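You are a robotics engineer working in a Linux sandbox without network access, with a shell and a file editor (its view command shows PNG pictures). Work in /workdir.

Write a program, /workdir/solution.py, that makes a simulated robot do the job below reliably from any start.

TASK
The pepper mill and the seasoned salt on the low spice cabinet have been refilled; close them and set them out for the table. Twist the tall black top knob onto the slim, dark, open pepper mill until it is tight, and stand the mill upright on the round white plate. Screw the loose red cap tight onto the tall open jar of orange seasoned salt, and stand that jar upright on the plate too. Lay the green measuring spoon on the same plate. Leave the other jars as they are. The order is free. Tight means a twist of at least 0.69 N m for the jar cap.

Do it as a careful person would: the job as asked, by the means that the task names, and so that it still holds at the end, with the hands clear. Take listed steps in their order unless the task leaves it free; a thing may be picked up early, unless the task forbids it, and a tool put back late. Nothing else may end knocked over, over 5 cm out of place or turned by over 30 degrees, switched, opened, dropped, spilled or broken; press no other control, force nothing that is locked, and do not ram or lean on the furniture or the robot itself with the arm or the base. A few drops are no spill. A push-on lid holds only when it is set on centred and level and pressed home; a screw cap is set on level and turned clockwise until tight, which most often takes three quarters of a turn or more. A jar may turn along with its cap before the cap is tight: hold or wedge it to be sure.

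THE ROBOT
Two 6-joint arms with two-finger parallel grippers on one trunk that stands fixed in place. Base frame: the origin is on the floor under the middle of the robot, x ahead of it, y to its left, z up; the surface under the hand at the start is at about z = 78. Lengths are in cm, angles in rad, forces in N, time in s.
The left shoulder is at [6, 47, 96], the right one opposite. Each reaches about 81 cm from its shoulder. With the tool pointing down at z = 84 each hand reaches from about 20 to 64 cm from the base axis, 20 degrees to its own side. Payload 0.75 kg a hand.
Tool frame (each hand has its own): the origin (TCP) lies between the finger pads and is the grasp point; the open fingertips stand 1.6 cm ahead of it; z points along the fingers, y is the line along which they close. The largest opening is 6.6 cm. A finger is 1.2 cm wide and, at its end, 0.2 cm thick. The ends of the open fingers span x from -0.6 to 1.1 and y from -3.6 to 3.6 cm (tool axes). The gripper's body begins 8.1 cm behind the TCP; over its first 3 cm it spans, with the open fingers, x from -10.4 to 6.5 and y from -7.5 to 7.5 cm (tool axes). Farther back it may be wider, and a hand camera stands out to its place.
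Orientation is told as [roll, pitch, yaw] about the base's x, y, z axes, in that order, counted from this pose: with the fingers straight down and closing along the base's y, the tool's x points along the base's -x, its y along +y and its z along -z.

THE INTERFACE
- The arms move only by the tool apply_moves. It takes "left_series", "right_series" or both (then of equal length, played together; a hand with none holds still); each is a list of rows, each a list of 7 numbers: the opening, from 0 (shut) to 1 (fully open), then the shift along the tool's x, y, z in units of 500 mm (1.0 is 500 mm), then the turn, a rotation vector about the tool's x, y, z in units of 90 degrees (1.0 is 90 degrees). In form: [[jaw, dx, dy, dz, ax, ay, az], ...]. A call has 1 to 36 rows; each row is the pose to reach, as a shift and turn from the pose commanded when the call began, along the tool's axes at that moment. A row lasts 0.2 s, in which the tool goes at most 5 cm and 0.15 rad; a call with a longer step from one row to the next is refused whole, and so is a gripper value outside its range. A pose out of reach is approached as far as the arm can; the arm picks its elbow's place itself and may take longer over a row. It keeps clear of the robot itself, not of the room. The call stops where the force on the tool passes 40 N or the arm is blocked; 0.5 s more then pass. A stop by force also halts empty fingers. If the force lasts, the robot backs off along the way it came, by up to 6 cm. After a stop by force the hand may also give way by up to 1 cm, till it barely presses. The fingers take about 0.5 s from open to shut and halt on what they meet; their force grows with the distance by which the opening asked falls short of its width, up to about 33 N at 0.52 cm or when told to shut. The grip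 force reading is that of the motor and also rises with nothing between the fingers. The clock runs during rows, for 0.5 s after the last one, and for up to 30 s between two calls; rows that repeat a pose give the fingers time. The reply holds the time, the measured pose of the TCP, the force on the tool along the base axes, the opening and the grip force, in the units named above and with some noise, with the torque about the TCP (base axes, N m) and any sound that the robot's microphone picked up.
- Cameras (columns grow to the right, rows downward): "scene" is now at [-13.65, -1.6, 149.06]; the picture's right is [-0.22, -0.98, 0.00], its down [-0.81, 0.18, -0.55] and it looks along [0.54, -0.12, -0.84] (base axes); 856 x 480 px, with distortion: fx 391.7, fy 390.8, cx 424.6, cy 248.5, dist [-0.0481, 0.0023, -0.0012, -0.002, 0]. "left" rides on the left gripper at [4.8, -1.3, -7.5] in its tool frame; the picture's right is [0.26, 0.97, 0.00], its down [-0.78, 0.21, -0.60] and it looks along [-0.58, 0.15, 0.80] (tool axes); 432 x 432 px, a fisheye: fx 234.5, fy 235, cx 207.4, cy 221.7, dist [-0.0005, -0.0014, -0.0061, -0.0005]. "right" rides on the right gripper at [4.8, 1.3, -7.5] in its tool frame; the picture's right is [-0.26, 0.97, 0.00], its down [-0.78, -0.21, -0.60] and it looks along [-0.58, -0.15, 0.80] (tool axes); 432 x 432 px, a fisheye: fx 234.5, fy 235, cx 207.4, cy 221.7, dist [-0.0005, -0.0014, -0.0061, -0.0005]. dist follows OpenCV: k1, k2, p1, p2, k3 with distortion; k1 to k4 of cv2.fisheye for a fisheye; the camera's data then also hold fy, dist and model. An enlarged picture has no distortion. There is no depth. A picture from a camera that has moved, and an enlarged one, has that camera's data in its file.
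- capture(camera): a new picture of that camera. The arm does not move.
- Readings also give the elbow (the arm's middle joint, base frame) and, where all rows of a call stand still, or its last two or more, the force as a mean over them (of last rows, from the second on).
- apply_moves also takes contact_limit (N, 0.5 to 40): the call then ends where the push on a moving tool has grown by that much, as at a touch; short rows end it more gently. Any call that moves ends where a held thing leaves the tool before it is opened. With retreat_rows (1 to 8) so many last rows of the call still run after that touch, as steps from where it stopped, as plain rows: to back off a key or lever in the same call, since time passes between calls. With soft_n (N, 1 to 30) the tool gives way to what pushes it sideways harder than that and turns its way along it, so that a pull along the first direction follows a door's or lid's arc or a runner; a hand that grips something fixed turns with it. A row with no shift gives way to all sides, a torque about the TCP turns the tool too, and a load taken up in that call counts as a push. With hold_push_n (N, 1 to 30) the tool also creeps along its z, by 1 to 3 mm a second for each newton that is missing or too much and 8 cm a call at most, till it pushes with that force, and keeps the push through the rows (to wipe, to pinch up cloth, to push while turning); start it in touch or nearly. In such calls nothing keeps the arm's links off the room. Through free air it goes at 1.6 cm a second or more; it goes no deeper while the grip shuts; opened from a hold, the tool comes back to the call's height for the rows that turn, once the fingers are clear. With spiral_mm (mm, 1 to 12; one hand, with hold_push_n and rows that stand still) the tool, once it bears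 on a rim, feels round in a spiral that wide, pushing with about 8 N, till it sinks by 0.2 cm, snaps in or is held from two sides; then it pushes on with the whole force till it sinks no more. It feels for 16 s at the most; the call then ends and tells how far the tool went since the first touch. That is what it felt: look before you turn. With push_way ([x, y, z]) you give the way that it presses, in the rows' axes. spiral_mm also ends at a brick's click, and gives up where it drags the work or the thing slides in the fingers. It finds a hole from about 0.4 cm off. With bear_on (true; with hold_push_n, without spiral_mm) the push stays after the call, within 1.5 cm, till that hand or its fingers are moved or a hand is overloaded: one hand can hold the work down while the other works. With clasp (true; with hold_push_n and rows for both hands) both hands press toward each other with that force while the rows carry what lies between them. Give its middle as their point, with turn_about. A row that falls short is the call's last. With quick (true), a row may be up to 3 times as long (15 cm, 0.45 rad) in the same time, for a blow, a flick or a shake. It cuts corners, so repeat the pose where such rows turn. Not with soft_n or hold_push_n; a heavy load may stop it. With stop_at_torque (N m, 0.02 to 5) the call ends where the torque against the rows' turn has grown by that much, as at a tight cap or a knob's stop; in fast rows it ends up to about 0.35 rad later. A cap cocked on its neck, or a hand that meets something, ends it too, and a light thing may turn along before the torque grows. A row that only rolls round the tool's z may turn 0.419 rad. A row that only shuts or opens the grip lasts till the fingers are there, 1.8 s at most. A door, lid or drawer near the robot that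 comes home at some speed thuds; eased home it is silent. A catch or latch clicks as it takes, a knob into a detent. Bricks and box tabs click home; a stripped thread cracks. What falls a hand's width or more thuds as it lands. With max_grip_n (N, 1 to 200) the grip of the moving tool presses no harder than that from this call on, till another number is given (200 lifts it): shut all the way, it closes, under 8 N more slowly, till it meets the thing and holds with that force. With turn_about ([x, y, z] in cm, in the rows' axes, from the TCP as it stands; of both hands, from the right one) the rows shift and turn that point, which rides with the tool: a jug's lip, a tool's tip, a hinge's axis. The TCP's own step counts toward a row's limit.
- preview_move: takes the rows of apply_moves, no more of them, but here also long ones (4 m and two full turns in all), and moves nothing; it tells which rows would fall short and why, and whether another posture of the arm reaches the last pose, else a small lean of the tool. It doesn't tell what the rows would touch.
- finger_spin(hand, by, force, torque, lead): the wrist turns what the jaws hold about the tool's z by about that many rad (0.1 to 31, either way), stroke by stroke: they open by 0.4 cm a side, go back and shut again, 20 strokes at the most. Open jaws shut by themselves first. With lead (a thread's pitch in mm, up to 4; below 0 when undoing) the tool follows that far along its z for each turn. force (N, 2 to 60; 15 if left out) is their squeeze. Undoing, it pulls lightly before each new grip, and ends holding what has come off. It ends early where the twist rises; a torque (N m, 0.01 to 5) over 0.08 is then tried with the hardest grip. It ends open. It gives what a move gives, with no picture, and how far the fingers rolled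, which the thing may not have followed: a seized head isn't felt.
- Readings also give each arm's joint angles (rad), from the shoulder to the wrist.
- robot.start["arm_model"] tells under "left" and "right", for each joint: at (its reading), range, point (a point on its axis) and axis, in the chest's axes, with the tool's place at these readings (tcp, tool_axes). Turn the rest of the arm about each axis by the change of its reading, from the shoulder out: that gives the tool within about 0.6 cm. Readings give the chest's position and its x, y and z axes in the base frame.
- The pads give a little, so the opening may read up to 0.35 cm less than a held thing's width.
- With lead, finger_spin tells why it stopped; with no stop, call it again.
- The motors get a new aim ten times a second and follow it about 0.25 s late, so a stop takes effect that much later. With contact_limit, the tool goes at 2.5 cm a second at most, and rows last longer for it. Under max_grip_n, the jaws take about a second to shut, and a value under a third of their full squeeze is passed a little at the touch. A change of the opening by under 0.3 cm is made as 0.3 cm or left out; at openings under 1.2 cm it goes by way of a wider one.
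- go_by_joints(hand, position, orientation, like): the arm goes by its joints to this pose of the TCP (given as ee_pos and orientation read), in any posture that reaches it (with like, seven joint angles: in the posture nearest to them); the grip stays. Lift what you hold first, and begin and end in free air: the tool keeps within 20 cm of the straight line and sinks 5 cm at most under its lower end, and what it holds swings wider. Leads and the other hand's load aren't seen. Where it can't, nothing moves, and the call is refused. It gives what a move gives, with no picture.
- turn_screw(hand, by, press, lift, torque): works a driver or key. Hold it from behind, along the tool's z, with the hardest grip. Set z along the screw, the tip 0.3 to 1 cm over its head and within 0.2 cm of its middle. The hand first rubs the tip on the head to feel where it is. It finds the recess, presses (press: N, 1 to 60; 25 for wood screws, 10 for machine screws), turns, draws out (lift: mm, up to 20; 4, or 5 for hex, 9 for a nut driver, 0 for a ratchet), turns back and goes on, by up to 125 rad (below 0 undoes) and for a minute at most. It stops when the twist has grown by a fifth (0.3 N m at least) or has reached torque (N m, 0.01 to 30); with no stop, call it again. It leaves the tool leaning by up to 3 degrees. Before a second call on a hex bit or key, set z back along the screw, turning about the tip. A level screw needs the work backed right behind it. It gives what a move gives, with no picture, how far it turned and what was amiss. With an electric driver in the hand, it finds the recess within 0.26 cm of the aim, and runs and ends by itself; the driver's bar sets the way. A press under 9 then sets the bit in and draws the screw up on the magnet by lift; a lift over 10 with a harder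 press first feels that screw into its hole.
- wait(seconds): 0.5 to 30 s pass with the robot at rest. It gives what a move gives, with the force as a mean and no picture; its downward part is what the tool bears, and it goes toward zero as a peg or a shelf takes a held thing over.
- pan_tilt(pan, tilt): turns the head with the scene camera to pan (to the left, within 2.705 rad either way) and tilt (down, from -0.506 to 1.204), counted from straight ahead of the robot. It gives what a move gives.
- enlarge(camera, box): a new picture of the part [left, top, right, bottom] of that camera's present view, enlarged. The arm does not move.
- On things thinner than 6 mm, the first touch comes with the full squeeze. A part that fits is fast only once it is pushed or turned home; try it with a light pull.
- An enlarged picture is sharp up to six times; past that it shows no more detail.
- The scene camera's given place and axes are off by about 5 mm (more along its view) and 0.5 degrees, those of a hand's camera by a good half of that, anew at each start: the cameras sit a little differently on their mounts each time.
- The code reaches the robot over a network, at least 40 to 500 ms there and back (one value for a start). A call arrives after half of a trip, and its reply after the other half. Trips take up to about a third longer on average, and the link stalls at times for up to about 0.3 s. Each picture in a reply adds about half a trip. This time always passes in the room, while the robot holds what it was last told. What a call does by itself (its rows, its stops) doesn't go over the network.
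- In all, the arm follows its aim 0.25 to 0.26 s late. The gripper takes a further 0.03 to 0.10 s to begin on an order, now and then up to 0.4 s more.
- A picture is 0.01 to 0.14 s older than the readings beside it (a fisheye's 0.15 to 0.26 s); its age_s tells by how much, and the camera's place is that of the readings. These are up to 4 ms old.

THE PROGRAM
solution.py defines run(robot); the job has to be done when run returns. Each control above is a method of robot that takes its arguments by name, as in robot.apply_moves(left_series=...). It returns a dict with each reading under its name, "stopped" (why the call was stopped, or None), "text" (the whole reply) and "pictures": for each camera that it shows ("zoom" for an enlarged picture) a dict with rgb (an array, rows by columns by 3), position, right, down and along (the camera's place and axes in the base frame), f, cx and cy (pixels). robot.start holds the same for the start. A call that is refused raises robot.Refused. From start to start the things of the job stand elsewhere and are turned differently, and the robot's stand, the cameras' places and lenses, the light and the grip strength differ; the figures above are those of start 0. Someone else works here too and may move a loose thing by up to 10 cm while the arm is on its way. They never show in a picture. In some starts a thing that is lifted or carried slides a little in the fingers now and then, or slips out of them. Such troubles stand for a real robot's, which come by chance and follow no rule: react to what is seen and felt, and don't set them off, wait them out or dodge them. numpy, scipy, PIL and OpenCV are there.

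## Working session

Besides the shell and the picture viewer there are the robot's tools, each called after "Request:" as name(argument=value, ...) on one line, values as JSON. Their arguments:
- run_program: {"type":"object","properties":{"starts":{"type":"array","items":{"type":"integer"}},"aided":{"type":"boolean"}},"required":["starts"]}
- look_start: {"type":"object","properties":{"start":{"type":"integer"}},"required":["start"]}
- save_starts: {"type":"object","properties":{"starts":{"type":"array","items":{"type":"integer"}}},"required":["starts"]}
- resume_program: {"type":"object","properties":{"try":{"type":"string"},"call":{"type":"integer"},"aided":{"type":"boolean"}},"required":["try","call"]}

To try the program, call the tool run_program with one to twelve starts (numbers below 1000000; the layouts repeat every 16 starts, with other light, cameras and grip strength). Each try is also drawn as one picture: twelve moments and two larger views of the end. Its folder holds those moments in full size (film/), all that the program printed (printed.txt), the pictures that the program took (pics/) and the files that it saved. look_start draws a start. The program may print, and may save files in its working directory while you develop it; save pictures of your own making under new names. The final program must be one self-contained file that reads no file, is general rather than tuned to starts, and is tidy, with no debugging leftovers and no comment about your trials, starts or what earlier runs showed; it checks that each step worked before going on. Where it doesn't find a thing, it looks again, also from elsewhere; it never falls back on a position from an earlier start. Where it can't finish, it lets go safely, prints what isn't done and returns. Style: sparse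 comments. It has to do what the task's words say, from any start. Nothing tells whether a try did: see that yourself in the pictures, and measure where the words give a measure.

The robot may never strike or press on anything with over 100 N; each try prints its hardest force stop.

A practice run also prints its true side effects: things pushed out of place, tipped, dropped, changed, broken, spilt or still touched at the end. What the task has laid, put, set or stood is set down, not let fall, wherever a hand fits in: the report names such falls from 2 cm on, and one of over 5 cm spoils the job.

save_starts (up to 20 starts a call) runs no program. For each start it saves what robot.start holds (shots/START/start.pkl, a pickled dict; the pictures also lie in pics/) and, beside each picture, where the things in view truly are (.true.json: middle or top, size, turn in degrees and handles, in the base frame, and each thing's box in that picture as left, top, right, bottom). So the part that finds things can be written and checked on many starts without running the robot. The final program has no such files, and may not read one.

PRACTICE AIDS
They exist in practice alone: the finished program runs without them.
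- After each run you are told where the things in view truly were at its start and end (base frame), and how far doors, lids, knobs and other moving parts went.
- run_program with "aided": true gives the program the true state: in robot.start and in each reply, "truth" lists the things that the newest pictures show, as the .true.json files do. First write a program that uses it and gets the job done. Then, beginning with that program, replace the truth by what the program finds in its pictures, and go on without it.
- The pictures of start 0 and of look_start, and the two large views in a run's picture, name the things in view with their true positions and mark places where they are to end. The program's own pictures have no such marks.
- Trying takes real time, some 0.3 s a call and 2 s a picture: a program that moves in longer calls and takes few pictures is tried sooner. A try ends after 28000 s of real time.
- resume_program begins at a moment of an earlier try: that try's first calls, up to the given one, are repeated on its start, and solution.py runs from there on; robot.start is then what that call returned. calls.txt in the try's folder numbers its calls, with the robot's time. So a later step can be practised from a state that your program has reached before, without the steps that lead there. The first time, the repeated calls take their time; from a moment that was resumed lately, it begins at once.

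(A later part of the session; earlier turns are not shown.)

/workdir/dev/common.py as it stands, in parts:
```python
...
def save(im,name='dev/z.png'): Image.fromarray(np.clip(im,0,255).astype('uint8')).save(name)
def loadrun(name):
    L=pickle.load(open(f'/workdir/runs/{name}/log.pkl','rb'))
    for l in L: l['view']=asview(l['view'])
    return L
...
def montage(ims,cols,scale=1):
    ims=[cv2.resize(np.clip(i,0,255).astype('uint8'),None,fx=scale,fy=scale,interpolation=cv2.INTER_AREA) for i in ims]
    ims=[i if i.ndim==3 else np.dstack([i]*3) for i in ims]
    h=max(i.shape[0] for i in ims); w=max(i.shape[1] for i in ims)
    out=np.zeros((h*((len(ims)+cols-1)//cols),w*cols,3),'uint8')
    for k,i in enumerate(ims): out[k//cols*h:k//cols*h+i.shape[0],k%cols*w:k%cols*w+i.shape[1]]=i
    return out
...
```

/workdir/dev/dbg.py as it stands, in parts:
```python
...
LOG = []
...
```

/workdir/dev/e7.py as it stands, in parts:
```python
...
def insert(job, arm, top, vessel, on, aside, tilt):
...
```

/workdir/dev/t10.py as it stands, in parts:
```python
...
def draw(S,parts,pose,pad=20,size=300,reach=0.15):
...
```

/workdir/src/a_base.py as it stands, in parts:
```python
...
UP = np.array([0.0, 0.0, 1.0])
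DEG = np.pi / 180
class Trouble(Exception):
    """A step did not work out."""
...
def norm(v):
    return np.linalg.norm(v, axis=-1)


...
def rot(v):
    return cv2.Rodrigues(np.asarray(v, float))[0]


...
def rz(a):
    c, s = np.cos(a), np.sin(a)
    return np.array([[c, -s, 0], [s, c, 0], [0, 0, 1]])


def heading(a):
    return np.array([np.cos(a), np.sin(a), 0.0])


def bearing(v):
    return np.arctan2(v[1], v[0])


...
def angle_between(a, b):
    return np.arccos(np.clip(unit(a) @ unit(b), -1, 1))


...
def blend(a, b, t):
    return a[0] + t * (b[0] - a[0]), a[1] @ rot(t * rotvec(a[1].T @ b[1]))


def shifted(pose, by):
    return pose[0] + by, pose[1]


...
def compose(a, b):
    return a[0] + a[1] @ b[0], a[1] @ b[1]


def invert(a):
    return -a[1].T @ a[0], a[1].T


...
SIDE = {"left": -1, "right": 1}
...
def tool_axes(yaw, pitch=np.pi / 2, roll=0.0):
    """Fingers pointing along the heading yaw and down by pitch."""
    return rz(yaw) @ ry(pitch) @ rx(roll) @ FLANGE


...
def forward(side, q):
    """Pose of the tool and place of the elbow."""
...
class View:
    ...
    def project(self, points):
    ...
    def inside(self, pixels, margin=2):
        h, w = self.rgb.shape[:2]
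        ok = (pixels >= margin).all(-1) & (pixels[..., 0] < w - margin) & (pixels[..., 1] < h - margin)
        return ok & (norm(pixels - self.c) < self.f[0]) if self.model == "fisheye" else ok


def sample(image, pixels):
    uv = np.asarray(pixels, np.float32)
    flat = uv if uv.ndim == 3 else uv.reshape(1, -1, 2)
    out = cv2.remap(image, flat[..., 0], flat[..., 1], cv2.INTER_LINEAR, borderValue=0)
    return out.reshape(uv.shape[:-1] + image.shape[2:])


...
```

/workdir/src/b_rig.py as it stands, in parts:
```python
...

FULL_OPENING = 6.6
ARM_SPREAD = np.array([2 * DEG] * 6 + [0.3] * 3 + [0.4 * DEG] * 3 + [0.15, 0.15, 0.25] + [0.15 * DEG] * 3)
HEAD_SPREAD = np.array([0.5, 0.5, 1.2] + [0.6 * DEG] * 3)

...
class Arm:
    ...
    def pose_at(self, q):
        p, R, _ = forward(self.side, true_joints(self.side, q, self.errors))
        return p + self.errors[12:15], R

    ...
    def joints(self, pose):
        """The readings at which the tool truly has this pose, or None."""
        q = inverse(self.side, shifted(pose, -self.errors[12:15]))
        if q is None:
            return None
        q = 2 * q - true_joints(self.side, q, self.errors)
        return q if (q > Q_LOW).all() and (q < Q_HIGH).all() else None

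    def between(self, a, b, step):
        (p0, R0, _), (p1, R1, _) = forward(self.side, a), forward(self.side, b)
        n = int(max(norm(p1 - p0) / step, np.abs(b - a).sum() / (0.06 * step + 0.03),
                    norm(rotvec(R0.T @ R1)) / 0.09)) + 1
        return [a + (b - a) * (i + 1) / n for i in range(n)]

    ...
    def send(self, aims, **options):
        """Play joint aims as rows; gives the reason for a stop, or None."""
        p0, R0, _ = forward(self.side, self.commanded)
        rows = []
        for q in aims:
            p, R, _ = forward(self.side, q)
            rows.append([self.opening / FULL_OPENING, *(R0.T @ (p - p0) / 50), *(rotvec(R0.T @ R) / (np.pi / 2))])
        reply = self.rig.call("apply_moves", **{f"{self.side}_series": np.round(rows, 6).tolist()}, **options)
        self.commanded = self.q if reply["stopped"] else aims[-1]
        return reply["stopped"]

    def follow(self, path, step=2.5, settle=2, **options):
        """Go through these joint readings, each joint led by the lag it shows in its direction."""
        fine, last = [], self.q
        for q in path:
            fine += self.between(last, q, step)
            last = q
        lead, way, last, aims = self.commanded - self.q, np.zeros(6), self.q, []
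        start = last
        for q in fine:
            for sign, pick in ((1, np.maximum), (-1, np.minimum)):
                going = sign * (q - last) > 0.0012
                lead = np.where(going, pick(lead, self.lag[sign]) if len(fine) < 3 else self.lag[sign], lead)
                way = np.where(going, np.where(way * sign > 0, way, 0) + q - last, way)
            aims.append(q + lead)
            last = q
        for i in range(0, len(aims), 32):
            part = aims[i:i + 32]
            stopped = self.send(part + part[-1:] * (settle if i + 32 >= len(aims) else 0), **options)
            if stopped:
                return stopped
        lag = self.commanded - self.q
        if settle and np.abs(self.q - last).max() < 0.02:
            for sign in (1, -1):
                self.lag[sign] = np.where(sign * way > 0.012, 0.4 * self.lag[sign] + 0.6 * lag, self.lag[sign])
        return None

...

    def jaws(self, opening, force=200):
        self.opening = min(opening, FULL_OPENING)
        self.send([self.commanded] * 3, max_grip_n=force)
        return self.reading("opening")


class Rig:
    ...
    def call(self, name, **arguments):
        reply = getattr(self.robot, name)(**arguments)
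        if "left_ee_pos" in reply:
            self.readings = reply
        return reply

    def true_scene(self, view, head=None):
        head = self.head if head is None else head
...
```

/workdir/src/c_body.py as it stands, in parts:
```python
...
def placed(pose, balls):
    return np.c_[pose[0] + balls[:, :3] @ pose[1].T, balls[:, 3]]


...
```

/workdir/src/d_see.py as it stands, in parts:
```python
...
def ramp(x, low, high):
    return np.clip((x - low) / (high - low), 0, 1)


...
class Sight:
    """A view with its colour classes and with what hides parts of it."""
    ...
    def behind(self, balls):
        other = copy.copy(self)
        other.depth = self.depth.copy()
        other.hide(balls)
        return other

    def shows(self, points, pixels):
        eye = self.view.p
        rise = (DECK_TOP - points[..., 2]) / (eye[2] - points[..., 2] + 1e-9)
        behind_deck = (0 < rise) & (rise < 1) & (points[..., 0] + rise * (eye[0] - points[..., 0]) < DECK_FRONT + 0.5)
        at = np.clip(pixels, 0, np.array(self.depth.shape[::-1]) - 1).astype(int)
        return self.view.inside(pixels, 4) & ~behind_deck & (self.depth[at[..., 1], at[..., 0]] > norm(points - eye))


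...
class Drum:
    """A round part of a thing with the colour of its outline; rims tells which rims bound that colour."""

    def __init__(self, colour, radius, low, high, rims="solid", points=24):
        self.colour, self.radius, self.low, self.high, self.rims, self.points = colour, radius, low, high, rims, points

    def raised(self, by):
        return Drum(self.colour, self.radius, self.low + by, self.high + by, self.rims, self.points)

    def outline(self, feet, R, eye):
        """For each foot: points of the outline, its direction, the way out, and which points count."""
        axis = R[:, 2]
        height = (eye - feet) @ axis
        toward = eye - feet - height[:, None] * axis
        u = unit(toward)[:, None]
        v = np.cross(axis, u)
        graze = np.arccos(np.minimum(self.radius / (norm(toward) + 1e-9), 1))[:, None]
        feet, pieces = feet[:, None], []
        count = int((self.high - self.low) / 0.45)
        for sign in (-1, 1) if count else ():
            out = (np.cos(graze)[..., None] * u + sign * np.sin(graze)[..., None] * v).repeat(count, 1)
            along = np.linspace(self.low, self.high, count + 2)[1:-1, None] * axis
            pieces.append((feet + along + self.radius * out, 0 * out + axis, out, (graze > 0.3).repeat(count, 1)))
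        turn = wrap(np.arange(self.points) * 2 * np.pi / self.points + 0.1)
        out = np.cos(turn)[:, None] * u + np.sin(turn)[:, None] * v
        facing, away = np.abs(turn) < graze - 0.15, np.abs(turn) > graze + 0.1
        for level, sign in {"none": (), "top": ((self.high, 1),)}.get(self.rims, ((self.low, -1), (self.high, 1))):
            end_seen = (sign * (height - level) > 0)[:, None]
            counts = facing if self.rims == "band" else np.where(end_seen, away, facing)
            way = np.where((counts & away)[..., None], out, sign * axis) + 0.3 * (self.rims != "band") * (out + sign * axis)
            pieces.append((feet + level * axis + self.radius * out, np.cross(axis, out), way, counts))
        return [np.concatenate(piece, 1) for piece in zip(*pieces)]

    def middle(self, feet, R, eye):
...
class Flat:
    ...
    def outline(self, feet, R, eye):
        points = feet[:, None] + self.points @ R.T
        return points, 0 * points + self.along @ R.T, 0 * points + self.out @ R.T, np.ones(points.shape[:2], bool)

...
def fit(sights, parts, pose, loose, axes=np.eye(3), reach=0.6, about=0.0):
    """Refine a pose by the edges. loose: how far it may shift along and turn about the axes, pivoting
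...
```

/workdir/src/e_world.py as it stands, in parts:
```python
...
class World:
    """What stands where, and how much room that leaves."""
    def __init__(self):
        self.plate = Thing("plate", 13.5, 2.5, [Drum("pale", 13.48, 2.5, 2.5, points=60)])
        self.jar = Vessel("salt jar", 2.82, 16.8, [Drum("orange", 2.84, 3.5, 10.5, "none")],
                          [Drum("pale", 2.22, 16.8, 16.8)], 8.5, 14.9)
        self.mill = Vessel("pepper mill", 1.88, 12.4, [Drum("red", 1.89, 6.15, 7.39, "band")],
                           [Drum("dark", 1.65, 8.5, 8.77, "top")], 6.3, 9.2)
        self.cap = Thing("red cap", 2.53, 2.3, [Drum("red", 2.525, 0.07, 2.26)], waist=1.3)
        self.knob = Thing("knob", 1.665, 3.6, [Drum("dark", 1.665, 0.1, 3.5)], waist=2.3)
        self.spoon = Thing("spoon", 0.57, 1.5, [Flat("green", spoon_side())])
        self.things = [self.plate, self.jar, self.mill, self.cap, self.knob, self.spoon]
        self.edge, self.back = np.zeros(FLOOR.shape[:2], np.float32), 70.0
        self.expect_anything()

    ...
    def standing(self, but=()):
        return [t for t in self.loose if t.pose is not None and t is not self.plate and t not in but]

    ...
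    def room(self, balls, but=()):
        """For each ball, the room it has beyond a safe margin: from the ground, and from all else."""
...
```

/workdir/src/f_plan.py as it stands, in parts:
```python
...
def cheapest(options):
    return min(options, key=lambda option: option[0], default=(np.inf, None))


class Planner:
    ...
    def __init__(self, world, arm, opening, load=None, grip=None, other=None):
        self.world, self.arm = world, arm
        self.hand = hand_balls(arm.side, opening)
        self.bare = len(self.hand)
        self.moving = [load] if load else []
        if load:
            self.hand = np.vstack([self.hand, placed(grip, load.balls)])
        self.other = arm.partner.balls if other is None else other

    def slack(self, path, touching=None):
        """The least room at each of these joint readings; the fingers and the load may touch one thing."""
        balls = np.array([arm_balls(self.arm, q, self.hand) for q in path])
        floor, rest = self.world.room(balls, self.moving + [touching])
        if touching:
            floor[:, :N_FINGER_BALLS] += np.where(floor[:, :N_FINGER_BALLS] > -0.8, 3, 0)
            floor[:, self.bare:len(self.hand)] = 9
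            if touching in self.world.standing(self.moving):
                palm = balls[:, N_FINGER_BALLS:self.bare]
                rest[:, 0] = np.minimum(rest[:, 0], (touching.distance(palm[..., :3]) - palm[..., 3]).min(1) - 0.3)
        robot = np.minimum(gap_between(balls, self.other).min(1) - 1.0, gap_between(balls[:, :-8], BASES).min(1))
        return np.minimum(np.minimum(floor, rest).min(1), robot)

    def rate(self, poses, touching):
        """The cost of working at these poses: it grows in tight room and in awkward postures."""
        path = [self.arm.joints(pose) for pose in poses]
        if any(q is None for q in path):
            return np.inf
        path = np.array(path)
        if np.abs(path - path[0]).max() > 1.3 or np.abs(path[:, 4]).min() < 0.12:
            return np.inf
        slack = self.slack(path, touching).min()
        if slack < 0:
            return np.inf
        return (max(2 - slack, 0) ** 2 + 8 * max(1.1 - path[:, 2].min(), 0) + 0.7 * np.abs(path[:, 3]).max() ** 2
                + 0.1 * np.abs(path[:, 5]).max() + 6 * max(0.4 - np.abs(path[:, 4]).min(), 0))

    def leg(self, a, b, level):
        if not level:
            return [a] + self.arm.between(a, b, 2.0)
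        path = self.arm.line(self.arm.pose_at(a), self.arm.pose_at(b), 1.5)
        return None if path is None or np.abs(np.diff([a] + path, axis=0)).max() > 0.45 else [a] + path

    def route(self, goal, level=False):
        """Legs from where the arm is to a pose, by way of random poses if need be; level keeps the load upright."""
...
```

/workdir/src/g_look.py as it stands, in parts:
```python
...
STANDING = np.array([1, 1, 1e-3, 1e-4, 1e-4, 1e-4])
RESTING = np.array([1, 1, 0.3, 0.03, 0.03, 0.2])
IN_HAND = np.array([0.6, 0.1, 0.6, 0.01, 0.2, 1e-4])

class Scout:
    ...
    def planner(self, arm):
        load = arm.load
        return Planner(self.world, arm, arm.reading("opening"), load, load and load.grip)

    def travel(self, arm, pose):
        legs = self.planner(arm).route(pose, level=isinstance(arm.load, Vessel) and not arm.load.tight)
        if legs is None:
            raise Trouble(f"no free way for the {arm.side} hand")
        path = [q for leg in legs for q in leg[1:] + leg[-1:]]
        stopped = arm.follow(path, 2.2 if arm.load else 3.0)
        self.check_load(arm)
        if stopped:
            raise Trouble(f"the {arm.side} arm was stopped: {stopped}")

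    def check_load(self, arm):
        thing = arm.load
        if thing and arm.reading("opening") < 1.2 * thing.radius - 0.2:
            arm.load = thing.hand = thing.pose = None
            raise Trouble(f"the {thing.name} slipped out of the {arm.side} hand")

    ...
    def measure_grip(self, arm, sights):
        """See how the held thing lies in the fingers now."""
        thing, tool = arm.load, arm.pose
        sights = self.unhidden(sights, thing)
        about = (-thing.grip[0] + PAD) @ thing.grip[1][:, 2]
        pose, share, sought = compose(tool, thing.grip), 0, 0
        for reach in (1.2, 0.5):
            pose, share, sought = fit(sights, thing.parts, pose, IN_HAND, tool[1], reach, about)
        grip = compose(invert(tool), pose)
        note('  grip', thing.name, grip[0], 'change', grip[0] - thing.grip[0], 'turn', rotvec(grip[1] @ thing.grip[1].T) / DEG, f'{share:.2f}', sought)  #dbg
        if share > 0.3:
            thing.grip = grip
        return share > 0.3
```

View /workdir/dev/z.png

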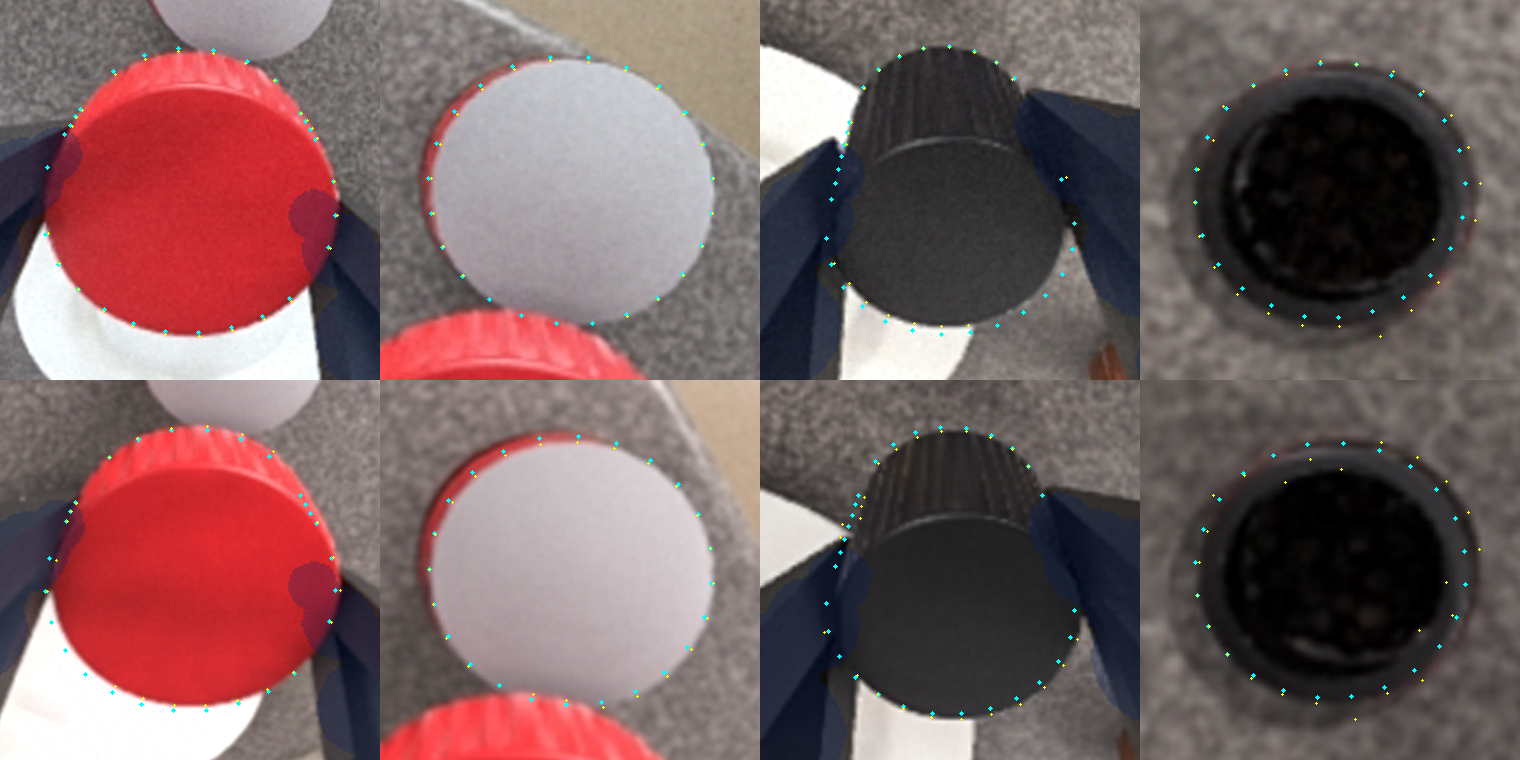

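```bash
cd /workdir && cat > dev/t25.py <<'E'
exec(open('dev/t10.py').read())
def crop(view,pt,r,size=380):
    c=view.project(pt); h=view.f[0]*r/norm(pt-view.p); k=size/(2*h)
    if not view.inside(c): return None
    im=cv2.warpAffine(view.rgb,np.array([[k,0,(h-c[0])*k],[0,k,(h-c[1])*k]]),(size,size),flags=cv2.INTER_CUBIC)
    return 255*(im/255.)**0.65
ims=[]
for run in ['012_start3','012_start12']:
    L=loadrun(run)
    for i,l in enumerate(L[:9]):
        p=l['poses']['pepper mill']
        if p is not None and (l['tag']!='scene' or i==3):
            im=crop(l['view'],p[0]+8*UP,7)
            if im is not None and i>2: ims.append(im); print(run,i,l['tag'],l['view'].p-p[0])
save(montage(ims[:12],4))
E
python3 dev/t25.py
```

```text
012_start3 3 scene [-43.24  11.52  71.8 ]
012_start3 5 right [-0.79  0.25 24.46]
012_start3 7 left [-5.01 14.77  4.82]
012_start3 8 right [ 4.13  1.43 26.21]
012_start12 3 scene [-41.3   10.68  69.93]
012_start12 4 right [-4.28  3.79 17.69]
012_start12 5 right [-1.25  0.27 25.05]
012_start12 7 left [-5.32 15.    4.54]
012_start12 8 right [ 4.19  1.6  26.3 ]
```

View /workdir/dev/z.png

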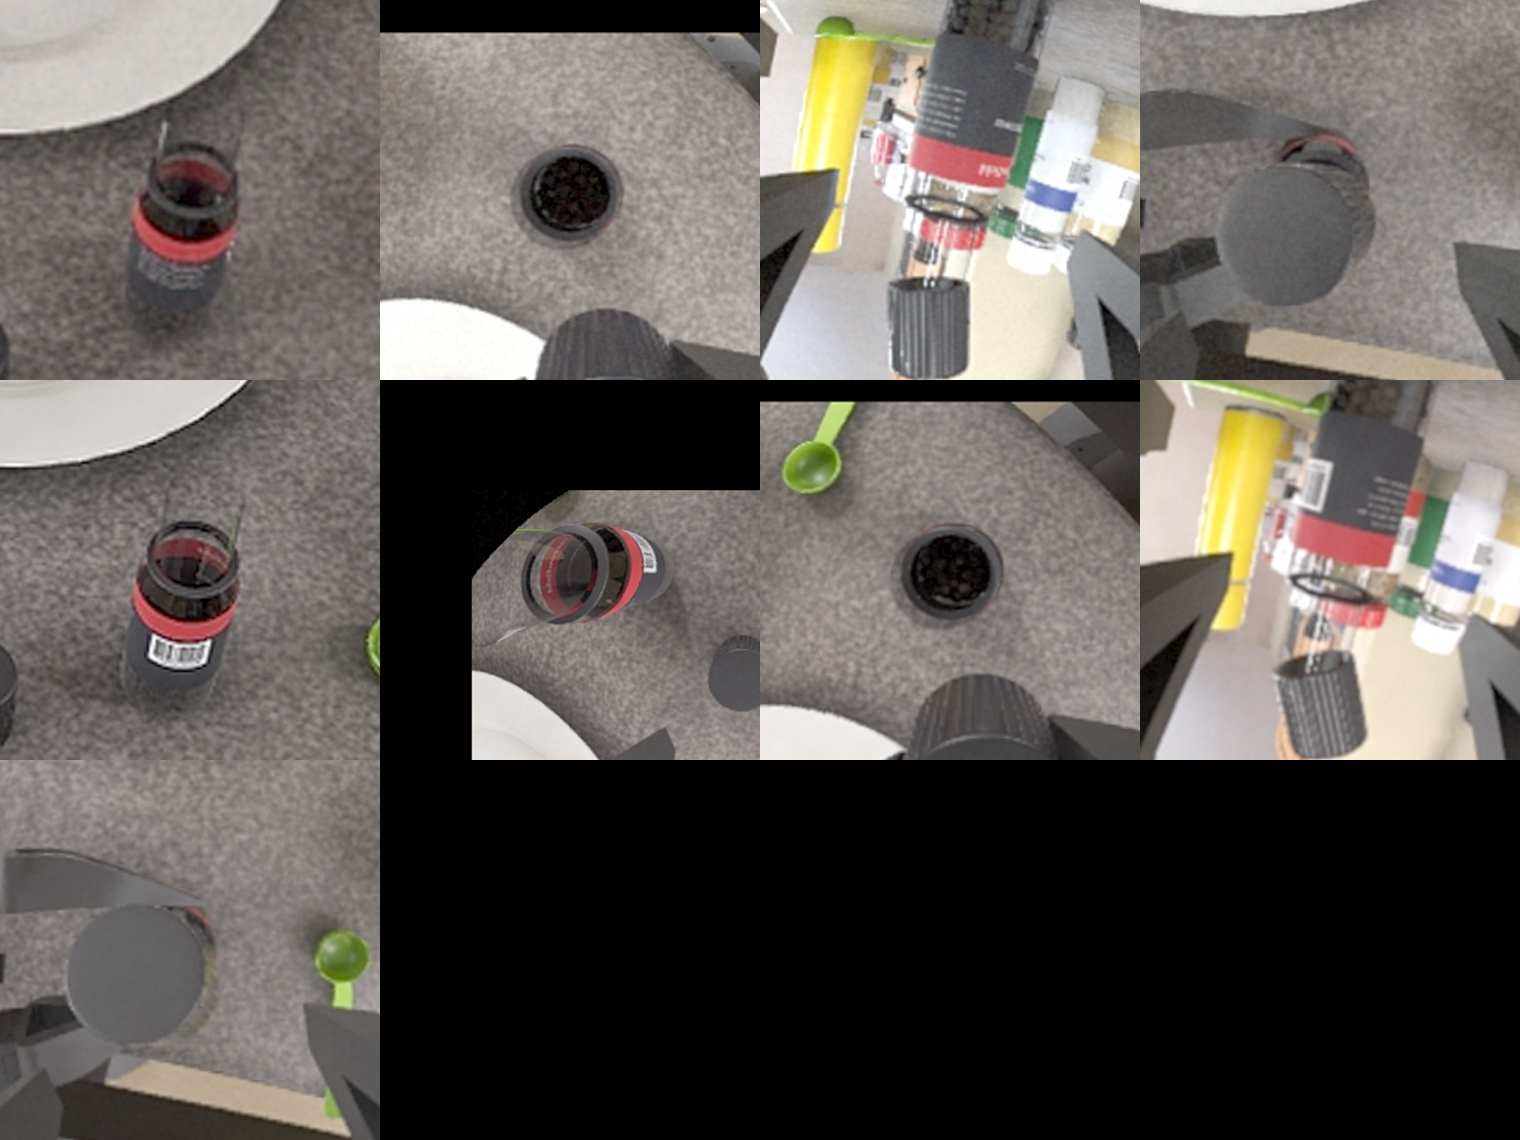

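```bash
cd /workdir && python3 - <<'E'
s=open('src/d_see.py').read()
s=s.replace('''    """A round part of a thing with the colour of its outline; rims tells which rims bound that colour."""

    def __init__(self, colour, radius, low, high, rims="solid", points=24):
        self.colour, self.radius, self.low, self.high, self.rims, self.points = colour, radius, low, high, rims, points

    def raised(self, by):
        return Drum(self.colour, self.radius, self.low + by, self.high + by, self.rims, self.points)
''','''    """A round part of a thing with the colour of its outline. rims tells which rims bound that colour,
    and slant from which angles to its axis it shows."""

    def __init__(self, colour, radius, low, high, rims="solid", points=24, slant=(0, np.pi)):
        self.colour, self.radius, self.low, self.high = colour, radius, low, high
        self.rims, self.points, self.slant = rims, points, slant

    def raised(self, by):
        return Drum(self.colour, self.radius, self.low + by, self.high + by, self.rims, self.points, self.slant)
''')
s=s.replace('''        return [np.concatenate(piece, 1) for piece in zip(*pieces)]
''','''        points, along, out, counts = (np.concatenate(piece, 1) for piece in zip(*pieces))
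        slant = np.arctan2(norm(toward), height - self.high)[:, None]
        return points, along, out, counts & (self.slant[0] <= slant) & (slant < self.slant[1])
''')
s=s.replace('''                     "pale":''','''                     "black": ramp(light, -0.7, -1.4),
                     "pale":''')
open('src/d_see.py','w').write(s)
s=open('src/e_world.py').read()
s=s.replace('''[Drum("dark", 1.65, 8.5, 8.77, "top")], 6.3''','''[Drum("dark", 1.65, 8.5, 8.77, "top", slant=(0.25, np.pi)),
                            Drum("black", 1.36, 8.77, 8.77, "top", slant=(0, 0.25))], 6.3''')
open('src/e_world.py','w').write(s)
E
cat > dev/t24.py <<'E'
exec(open('dev/t10.py').read())
W=World(); N={t.name:t for t in W.things}; ims=[]
for run in sys.argv[1:]:
    L=loadrun(run)
    for i,l in enumerate(L):
        if l['tag']=='scene': continue
        tool=l['tools'][l['tag']]
        for top,v in ((W.cap,W.jar),(W.knob,W.mill)):
            p=l['poses'][top.name]
            if p is not None and p[0][2]>90 and norm(p[0]-tool[0])<4:
                S=Sight(l['view'],l['balls']); p0=p
                for reach in (1.2,0.5): p,share,n=fit([S],top.parts,p,np.array([0.5,0.25,0.5,1e-4,1e-4,1e-4]),tool[1],reach,1.5)
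                v0=l['poses'][v.name]; vp,sh,m=fit([S.behind(placed(p,top.balls))],v.parts,v0,STANDING,reach=0.8)
                print(run,i,top.name,'top change',(p[0]-p0[0])@tool[1],f'{share:.2f}',n,'vessel change',(vp[0]-v0[0])@tool[1],f'{sh:.2f}',m)
                ims+= [draw(S,top.parts,p,size=380),draw(S,v.parts,vp,size=380,reach=0.3)]
                if len(ims)%4==0 or '011' in run: break
        if '011' in run and i>1: break
save(montage([i for i in ims if i is not None][:8],4))
E
python3 dev/t24.py 012_start3 012_start12 011_start4 011_start13
```

```text
012_start3 2 red cap top change [-0.02  0.05 -0.04] 0.79 28 vessel change [-0.04  0.04 -0.  ] 0.72 24
012_start3 5 knob top change [-0.09 -0.04  0.28] 0.65 29 vessel change [-0.13 -0.05 -0.  ] 0.48 24
012_start12 2 red cap top change [0.09 0.09 0.07] 0.79 29 vessel change [-0.08  0.04  0.  ] 0.69 24
012_start12 5 knob top change [-0.08  0.06 -0.03] 0.63 30 vessel change [-0.21 -0.27 -0.  ] 0.62 19
011_start4 2 red cap top change [-0.16 -0.01  0.07] 0.71 29 vessel change [-0.01  0.13  0.  ] 0.52 24
011_start13 2 red cap top change [ 0.09 -0.    0.11] 0.82 29 vessel change [-0.04  0.09 -0.  ] 0.76 24
```

View /workdir/dev/z.png

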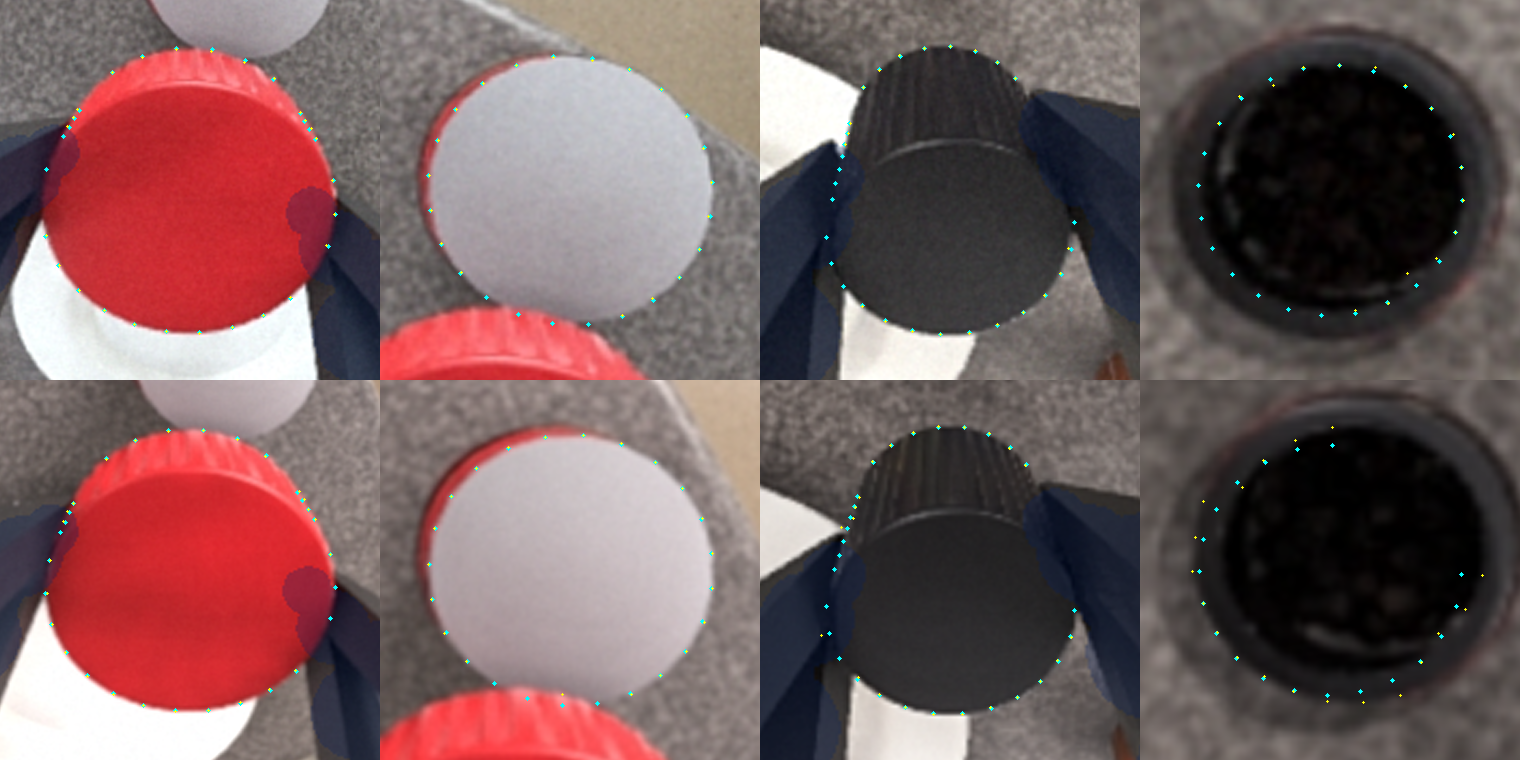

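```bash
cd /workdir && sed -n 244,257p runs/012_start3/calls.txt; cat > solution.py <<'E'
def run(robot):
    s = robot.start
    print(s['text'][:900])
    r = robot.wait(seconds=0.5)
    print(r['right_joint angles'], r['right_ee_pos'], r['right_orientation'])
    print(robot.preview_move(right_series=[[1,0,0,0,0,0,0]])['text'][:500])
E
```

```text
244 418.7 s apply_moves
245 425.6 s apply_moves
246 427.0 s apply_moves
247 430.4 s apply_moves
248 437.4 s apply_moves
249 440.9 s apply_moves
250 441.0 s capture
251 441.0 s enlarge
252 442.7 s apply_moves
253 449.5 s apply_moves
254 450.2 s apply_moves
255 451.3 s wait
256 451.3 s capture
```

Request:
resume_program(try="012_start3", call=254)

```text
start 3: the program ran to its end; ended at 451 s after 2 calls; force stops 0; side effects: none; picture: runs/013_start3/film.png
truly, at the start (base frame, cm): peppercorns jar middle [30.9, -11.2, 84.2], turned 136.0 degrees; dinner plate middle [51.0, -5.0, 79.2], turned -90.0 degrees; seasoned salt jar middle [39.5, 16.6, 86.4], turned 4.0 degrees; teaspoon measure middle [30.2, -29.3, 78.4], turned 177.0 degrees; jar cap middle [28.0, 12.0, 79.1], turned -90.0 degrees; jar cap middle [45.0, -27.0, 93.5], turned -72.0 degrees; jar cap middle [27.0, -3.0, 79.8], turned -90.0 degrees; spray cap middle [27.0, -39.0, 97.0], turned -75.0 degrees; celery salt jar middle [63.7, 0.0, 106.0], turned -45.0 degrees; jar cap middle [63.7, 0.0, 111.1], turned -45.0 degrees; meat tenderizer jar middle [45.0, -27.0, 86.1], turned -72.0 degrees; onion salt jar middle [63.7, 5.1, 120.5], turned -52.0 degrees; jar cap middle [53.0, -30.4, 94.5], turned -72.0 degrees; bay leaves jar middle [63.7, -5.6, 106.0], turned -48.0 degrees; jar cap middle [63.7, -5.6, 111.0], turned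 -48.0 degrees; garlic pepper jar middle [63.4, -0.4, 121.4], turned -58.0 degrees
truly, at the end (base frame, cm): peppercorns jar middle [30.9, -10.0, 84.2], turned 81.0 degrees; dinner plate middle [51.0, -5.0, 79.2], turned -90.0 degrees; seasoned salt jar middle [39.4, 16.9, 86.4], turned 4.0 degrees; teaspoon measure middle [30.2, -29.3, 78.4], turned 177.0 degrees; jar cap middle [39.4, 16.9, 94.3], turned -129.0 degrees; jar cap middle [30.9, -10.0, 88.9], turned -26.0 degrees; celery salt jar middle [63.7, 0.0, 106.0], turned -45.0 degrees; jar cap middle [63.7, 0.0, 111.1], turned -45.0 degrees; bay leaves jar middle [63.7, -5.6, 106.0], turned -48.0 degrees; jar cap middle [63.7, -5.6, 111.0], turned -48.0 degrees; allspice jar middle [69.4, 6.2, 105.9], turned -82.0 degrees; onion salt jar middle [63.7, 5.1, 120.5], turned -52.0 degrees; garlic pepper jar middle [63.4, -0.4, 121.4], turned -58.0 degrees; jar cap middle [69.4, 6.2, 110.9], turned -82.0 degrees; vanilla jar middle [63.2, -4.9, 120.4], turned -61.0 degrees; meat tenderizer jar middle [45.0, -27.0, 86.1], turned -72.0 degrees
truly, parts that move: wide spice cabinet drawer slides from 0 (shut) to 300 (open) mm: 0 at the start, 0 to 0 on the way, 0 at the end
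t: 450.2
left_ee_pos: [20.68, 34.29, 113.5]
left_orientation: [0.005, -0.035, 0.049]
left_force: [2.0, -3.0, -2.2]
left_ft_torque: [-0.2, -0.09, -0.06]
left_opening: 5.74
left_grasp_force: 0.1
left_joint angles: [0.744, -0.522, 0.0, 1.805, -0.03, 1.836, 0.784]
left_elbow: [-1.21, 53.61, 124.99]
right_ee_pos: [34.6, 6.13, 100.27]
right_orientation: [0.613, -1.014, 0.44]
right_force: [-3.1, -11.6, 4.8]
right_ft_torque: [0.1, 0.01, 0.41]
right_opening: 6.57
right_grasp_force: 0.1
right_joint angles: [1.052, 0.337, 0.0, 1.696, 1.763, 0.073, -1.454]
right_elbow: [13.69, -33.5, 122.29]
right hand out of reach, approached as far as the arm can: row 1 (row 1: the arm can't take that pose from this posture; short by 0.6 cm and 0.017 rad)
right joints allow a turn about the tool's z of: [4.887, -1.571]
chest position: [-0.01, 0.01, 96.01]
chest axes: [[1.0, 0.0, 0.0], [0.0, 1.0, 0.0], [0.0, 0.0, 1
[1.054, 0.339, 0.0, 1.696, 1.798, 0.072, -1.491] [34.64, 6.17, 100.31] [0.613, -1.017, 0.442]
every row is in reach
```

```bash
cd /workdir && python3 -c "
import pickle
s=pickle.load(open('shots/0/start.pkl','rb'))
for j in s['arm_model']['right']['joints'] if 'joints' in s['arm_model']['right'] else s['arm_model']['right']: print(j)
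print(s.keys())"; ls runs/012_start3/pics | tail -5; cat runs/012_start3/pics/$(ls runs/012_start3/pics | grep json | tail -1) | head -c 600
```

```text
at
range
point
axis
slides
tcp
tool_axes
dict_keys(['stopped', 'text', 't', 'left_ee_pos', 'left_orientation', 'left_force', 'left_ft_torque', 'left_opening', 'left_grasp_force', 'left_joint angles', 'left_elbow', 'right_ee_pos', 'right_orientation', 'right_force', 'right_ft_torque', 'right_opening', 'right_grasp_force', 'right_joint angles', 'right_elbow', 'chest position', 'chest axes', 'head pan, tilt', 'pictures', 'arm_model'])
281_scene.png
282_zoom.json
282_zoom.png
287_right.json
287_right.png
{"position": [28.56, -0.33, 99.82], "right": [-0.6419, 0.5718, 0.5108], "down": [0.3027, -0.4232, 0.854], "along": [0.7045, 0.7029, 0.0987], "f": 234.5, "cx": 207.4, "cy": 221.7, "fy": 235.0, "dist": [-0.0005, -0.0014, -0.0061, -0.0005], "model": "fisheye", "age_s": 0.19}
```

```bash
cd /workdir && python3 -c "
import pickle
s=pickle.load(open('shots/0/start.pkl','rb'))
for side in ('left','right'): print(s['arm_model'][side]['range'], s['arm_model'][side]['at'])"
```

```text
[[-3.05433, 3.05433], [-1.81514, 1.22173], [0.0, 0.0], [0.03491, 3.10669], [-3.05433, 3.05433], [-1.8326, 2.19911], [-3.05433, 3.05433]] [1.04493, 0.20193, 0.0, 1.22871, 0.00122, 1.72404, 1.04283]
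[[-3.05433, 3.05433], [-1.81514, 1.22173], [0.0, 0.0], [0.03491, 3.10669], [-3.05433, 3.05433], [-1.8326, 2.19911], [-3.05433, 3.05433]] [1.05924, 0.31398, 0.0, 1.16763, -0.00105, 1.67203, 1.05697]
```

```bash
cd /workdir && python3 - <<'E'
s=open('src/b_rig.py').read()
s=s.replace('''FULL_OPENING = 6.6
''','''FULL_OPENING = 6.6
STRAIGHT_WRIST = 0.12
''')
s=s.replace('''        self.commanded = self.q if reply["stopped"] else aims[-1]
        return reply["stopped"]
''','''        stopped = reply["stopped"] or ("out of reach" if "hand out of reach" in reply["text"] else None)
        self.commanded = self.q if stopped else aims[-1]
        return stopped

    def hop(self, aim):
        """Go by the joints: rows can't be trusted to pass a straight wrist."""
        p, R, _ = forward(self.side, aim)
        angles = Rotation.from_matrix(R @ tool_axes(0).T).as_euler("xyz")
        stopped = self.rig.call("go_by_joints", hand=self.side, position=p.tolist(), orientation=angles.tolist(),
                                like=np.insert(aim, 2, 0).tolist())["stopped"]
        self.commanded = self.q if stopped else aim
        return stopped

    def play(self, aims, **options):
        while aims:
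            bent = [abs(aim[4]) > STRAIGHT_WRIST for aim in aims] + [False]
            if bent[0] or not any(bent):
                count = min(bent.index(False) or len(aims), 36)
                stopped = self.send(aims[:count], **options)
            else:
                count = bent.index(True) + 1
                stopped = self.hop(aims[count - 1])
            if stopped:
                return stopped
            aims = aims[count:]
        return None
''')
s=s.replace('''        lead, way, last, aims = self.commanded - self.q, np.zeros(6), self.q, []
        start = last
''','''        lead, way, last, aims = self.commanded - self.q, np.zeros(6), self.q, []
''')
s=s.replace('''            aims.append(q + lead)
            last = q
        for i in range(0, len(aims), 32):
            part = aims[i:i + 32]
            stopped = self.send(part + part[-1:] * (settle if i + 32 >= len(aims) else 0), **options)
            if stopped:
                return stopped
''','''            aims.append(q + lead)
            last = q
        if np.abs(aims[0] - self.commanded).sum() > 0.14:
            aims[:1] = self.between(self.commanded, aims[0], step)
        stopped = self.play(aims + aims[-1:] * settle, **options)
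        if stopped:
            return stopped
''')
s=s.replace('''    def jaws(self''','''    def bear(self, down):
        """Take the lead off the joints, so that the hand stays put when jostled, and lean down a little."""
        q = self.joints(shifted(self.pose, -down * UP))
        self.play(self.between(self.commanded, (self.q if q is None else q) + (self.lag[1] + self.lag[-1]) / 2, 0.5))

    def roll(self, by, step=0.13):
        count = int(abs(by) / step) + 1
        return self.play([self.commanded + [0, 0, 0, 0, 0, SIDE[self.side] * by * (i + 1) / count] for i in range(count)])

    def jaws(self''')
s=s.replace('''    def jaws(self, opening, force=200):
        self.opening = min(opening, FULL_OPENING)
        self.send([self.commanded] * 3, max_grip_n=force)''','''    def jaws(self, opening):
        self.opening = min(opening, FULL_OPENING)
        self.send([self.commanded] * 3)''')
s=s.replace('''        reply = getattr(self.robot, name)(**arguments)
''','''        try:
            reply = getattr(self.robot, name)(**arguments)
        except self.robot.Refused as refusal:
            raise Trouble(f"{name} was refused: {refusal}") from None
        trace(self, name, arguments, reply)  #dbg
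''')
open('src/b_rig.py','w').write(s)

s=open('src/f_plan.py').read()
s=s.replace("if np.abs(path - path[0]).max() > 1.3 or np.abs(path[:, 4]).min() < 0.12:","if np.abs(path - path[0]).max() > 1.3 or (path[:, 4] * np.sign(path[0, 4])).min() < STRAIGHT_WRIST + 0.06:")
a=s.index("    def leg(self"); 
s=s[:a]+'''    def route(self, goal):
        """Joint readings from where the arm is to a pose, by way of random poses if need be."""
        arm, start = self.arm, self.arm.pose
        nodes = [arm.q, arm.joints(goal)]
        if nodes[1] is None:
            return None
        end_slack, rng, legs = self.slack(nodes), np.random.default_rng(0), {}
        lean = max(self.lean(q) for q in nodes) + 10 * DEG

        def leg(a, b, want):
            path = np.array([a] + arm.between(a, b, 2.0))
            places = np.array([forward(arm.side, q)[0] for q in path])
            ends = np.stack([norm(places - forward(arm.side, q)[0]) + 8 * np.abs(path - q).max(1) for q in nodes[:2]], 1)
            need = np.minimum(want, (end_slack - 0.2 + 0.25 * want * np.maximum(ends - 2, 0)).min(1))
            return max(self.lean(q) for q in path) < lean and (self.slack(path) >= need).all()

        for count, want, rise in ((0, 1.5, 0), (14, 1.5, 2), (40, 1.0, 8), (60, 0.3, 14), (120, 0.0, 24)):
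            for _ in range(6 * count):
                p, R = blend(start, goal, np.clip(rng.uniform(-0.3, 1.3), 0, 1))
                p = p + rng.normal(size=3) * [1, 1, 0] * rng.uniform(0, 10) + rng.uniform(0, rise if self.load else 24) * UP
                R = rz(rng.normal() * 0.4) @ R if self.load else R @ rot(rng.normal(size=3) * rng.uniform(0, 0.4))
                q = arm.joints((p, R))
                if len(nodes) < count and q is not None and abs(q[4]) > 2 * STRAIGHT_WRIST and self.slack([q])[0] > want:
                    nodes.append(q)
            places = np.array([np.r_[forward(arm.side, q)[0], 8 * q] for q in nodes])
            lengths = norm(places[:, None] - places) + 4
            for _ in range(4 * count + 1):
                before = dijkstra(lengths, indices=0, return_predecessors=True)[1]
                if before[1] < 0:
                    break
                chain = [1]
                while chain[0]:
                    chain.insert(0, before[chain[0]])
                for i, j in zip(chain, chain[1:]):
                    if (i, j, want) not in legs:
                        legs[i, j, want] = leg(nodes[i], nodes[j], want)
                    if not legs[i, j, want]:
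                        lengths[i, j] = 0
                        break
                else:
                    return [nodes[i] for i in chain[1:]]
        return None

    def lean(self, q):
        return angle_between(self.arm.pose_at(q)[1] @ self.grip[1][:, 2], UP) if self.load else 0.0
'''
s=s.replace("        self.world, self.arm = world, arm\n","        self.world, self.arm, self.load, self.grip = world, arm, load, grip\n").replace("        self.moving = [load] if load else []\n","")
s=s.replace("self.world.room(balls, self.moving + [touching])","self.world.room(balls, [self.load, touching])").replace("self.world.standing(self.moving)","self.world.standing([self.load])")
open('src/f_plan.py','w').write(s)

s=open('src/g_look.py').read()
a=s.index("        legs = self.planner(arm).route"); b=s.index("        self.check_load(arm)\n")
s=s[:a]+'''        route = self.planner(arm).route(pose)
        if route is None:
            raise Trouble(f"no free way for the {arm.side} hand")
        stopped = arm.follow([q for q in route for _ in range(2)], 2.2 if arm.load else 3.0)
'''+s[b:]
s=s.replace("IN_HAND = np.array([0.6, 0.1, 0.6, 0.01, 0.2, 1e-4])","SLID = np.array([0.6, 0.2, 0.6, 1e-4, 1e-4, 1e-4])\nPIVOTED = np.array([0.6, 0.2, 0.6, 1e-4, 0.3, 1e-4])")
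a=s.index("        pose, share, sought = compose(tool, thing.grip), 0, 0"); b=s.index("        grip = compose(invert(tool), pose)")
s=s[:a]+'''        fits = []
        for loose, doubt in ((SLID, 0), (PIVOTED, 0.03 if isinstance(thing, Vessel) else 0.15)):
            pose = compose(tool, thing.grip)
            for reach in (1.2, 0.5):
                pose, share, sought = fit(sights, thing.parts, pose, loose, tool[1], reach, about)
            fits.append((doubt - share, (pose, share)))
        pose, share = cheapest(fits)[1]
'''+s[b:]
open('src/g_look.py','w').write(s)

s=open('src/d_see.py').read()
s=s.replace('''                     "black": ramp(light, -0.7, -1.4),\n''','')
s+='''

def centre_of_rings(view, guess, radii):
    """The point near a guess, at its height, round which the picture shows the clearest rings."""
    grey = np.log(view.rgb.astype(np.float32).mean(2) + 10)
    rings = radii[:, None, None] * [heading(a) for a in np.arange(0, 360, 10) * DEG]
    square = np.stack(np.meshgrid(*[np.linspace(-1, 1, 15)] * 2, [0]), -1).reshape(-1, 3)
    for span in (0.7, 0.12):
        spots = guess + span * square
        profiles = sample(grey, view.project(spots[:, None, None] + rings)).mean(2)
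        guess = spots[(np.diff(profiles) ** 2).sum(1).argmax()]
    return guess
'''
open('src/d_see.py','w').write(s)
s=open('src/e_world.py').read()
s=s.replace('''[Drum("dark", 1.65, 8.5, 8.77, "top", slant=(0.25, np.pi)),
                            Drum("black", 1.36, 8.77, 8.77, "top", slant=(0, 0.25))], 6.3''','''[Drum("dark", 1.65, 8.5, 8.77, "top")], 6.3''')
open('src/e_world.py','w').write(s)
s=open('src/d_see.py').read()
s=s.replace('''    """A round part of a thing with the colour of its outline. rims tells which rims bound that colour,
    and slant from which angles to its axis it shows."""

    def __init__(self, colour, radius, low, high, rims="solid", points=24, slant=(0, np.pi)):
        self.colour, self.radius, self.low, self.high = colour, radius, low, high
        self.rims, self.points, self.slant = rims, points, slant

    def raised(self, by):
        return Drum(self.colour, self.radius, self.low + by, self.high + by, self.rims, self.points, self.slant)
''','''    """A round part of a thing with the colour of its outline; rims tells which rims bound that colour."""

    def __init__(self, colour, radius, low, high, rims="solid", points=24):
        self.colour, self.radius, self.low, self.high, self.rims, self.points = colour, radius, low, high, rims, points

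    def raised(self, by):
        return Drum(self.colour, self.radius, self.low + by, self.high + by, self.rims, self.points)
''').replace('''        points, along, out, counts = (np.concatenate(piece, 1) for piece in zip(*pieces))
        slant = np.arctan2(norm(toward), height - self.high)[:, None]
        return points, along, out, counts & (self.slant[0] <= slant) & (slant < self.slant[1])
''','''        return [np.concatenate(piece, 1) for piece in zip(*pieces)]
''')
open('src/d_see.py','w').write(s)
E
cat >> dev/dbg.py <<'E'
TRACE = []
def trace(rig, name, arguments, reply):
    if 'left_ee_pos' in reply:
        TRACE.append(dict(name=name, t=reply['t'], q={s: reply[f'{s}_joint angles'] for s in SIDE}, text=reply['text'][-330:], cmd={s: getattr(a, 'commanded', None) for s, a in getattr(rig, 'arms', {}).items()}))
        for line in reply['text'].split('\n'):
            if 'out of reach' in line or 'sound' in line or 'heard' in line or 'stopped' in line or 'slip' in line: print('  !!', reply['t'], name, line[:170])
def dump(): pickle.dump(LOG, open('log.pkl', 'wb')); pickle.dump(TRACE, open('trace.pkl', 'wb'))
E
cat > dev/t26.py <<'E'
exec(open('dev/t10.py').read())
q=np.array([1.052,0.337,1.696,1.763,0.073,-1.454]); p,R,_=forward('right',q); print(p,Rotation.from_matrix(R@tool_axes(0).T).as_euler('xyz'))
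print(bearing(-forward('right',np.array([1,0.3,1.6,0,1.24,0.]))[1][:,0]),bearing(-forward('right',np.array([1,0.3,1.6,0,1.24,0.3]))[1][:,0]))
W=World(); ims=[]
for run in ['012_start3','012_start12']:
    L=loadrun(run); l=L[5]; g=l['poses']['pepper mill'][0]+8.77*UP
    c=centre_of_rings(l['view'],g,np.arange(1.05,1.85,0.1)); print(g,c,L[6]['poses']['pepper mill'][0])
E
python3 dev/t26.py
```

```text
[ 34.68   6.12 100.33] [ 0.61 -1.01  0.44]
1.0 0.699999641939336Traceback (most recent call last):
  File "/workdir/dev/t26.py", line 7, in <module>
    c=centre_of_rings(l['view'],g,np.arange(1.05,1.85,0.1)); print(g,c,L[6]['poses']['pepper mill'][0])
  File "/workdir/src/d_see.py", line 232, in centre_of_rings
    profiles = sample(grey, view.project(spots[:, None, None] + rings)).mean(2)
               ~~~~~~^^^^^^^^^^^^^^^^^^^^^^^^^^^^^^^^^^^^^^^^^^^^^^^^^^
  File "/workdir/src/a_base.py", line 216, in sample
    out = cv2.remap(image, flat[..., 0], flat[..., 1], cv2.INTER_LINEAR, borderValue=0)
cv2.error: OpenCV(4.12.0) /io/opencv/modules/imgproc/src/imgwarp.cpp:1713: error: (-215:Assertion failed) dst.cols < SHRT_MAX && dst.rows < SHRT_MAX && src.cols < SHRT_MAX && src.rows < SHRT_MAX in function 'remap'
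```

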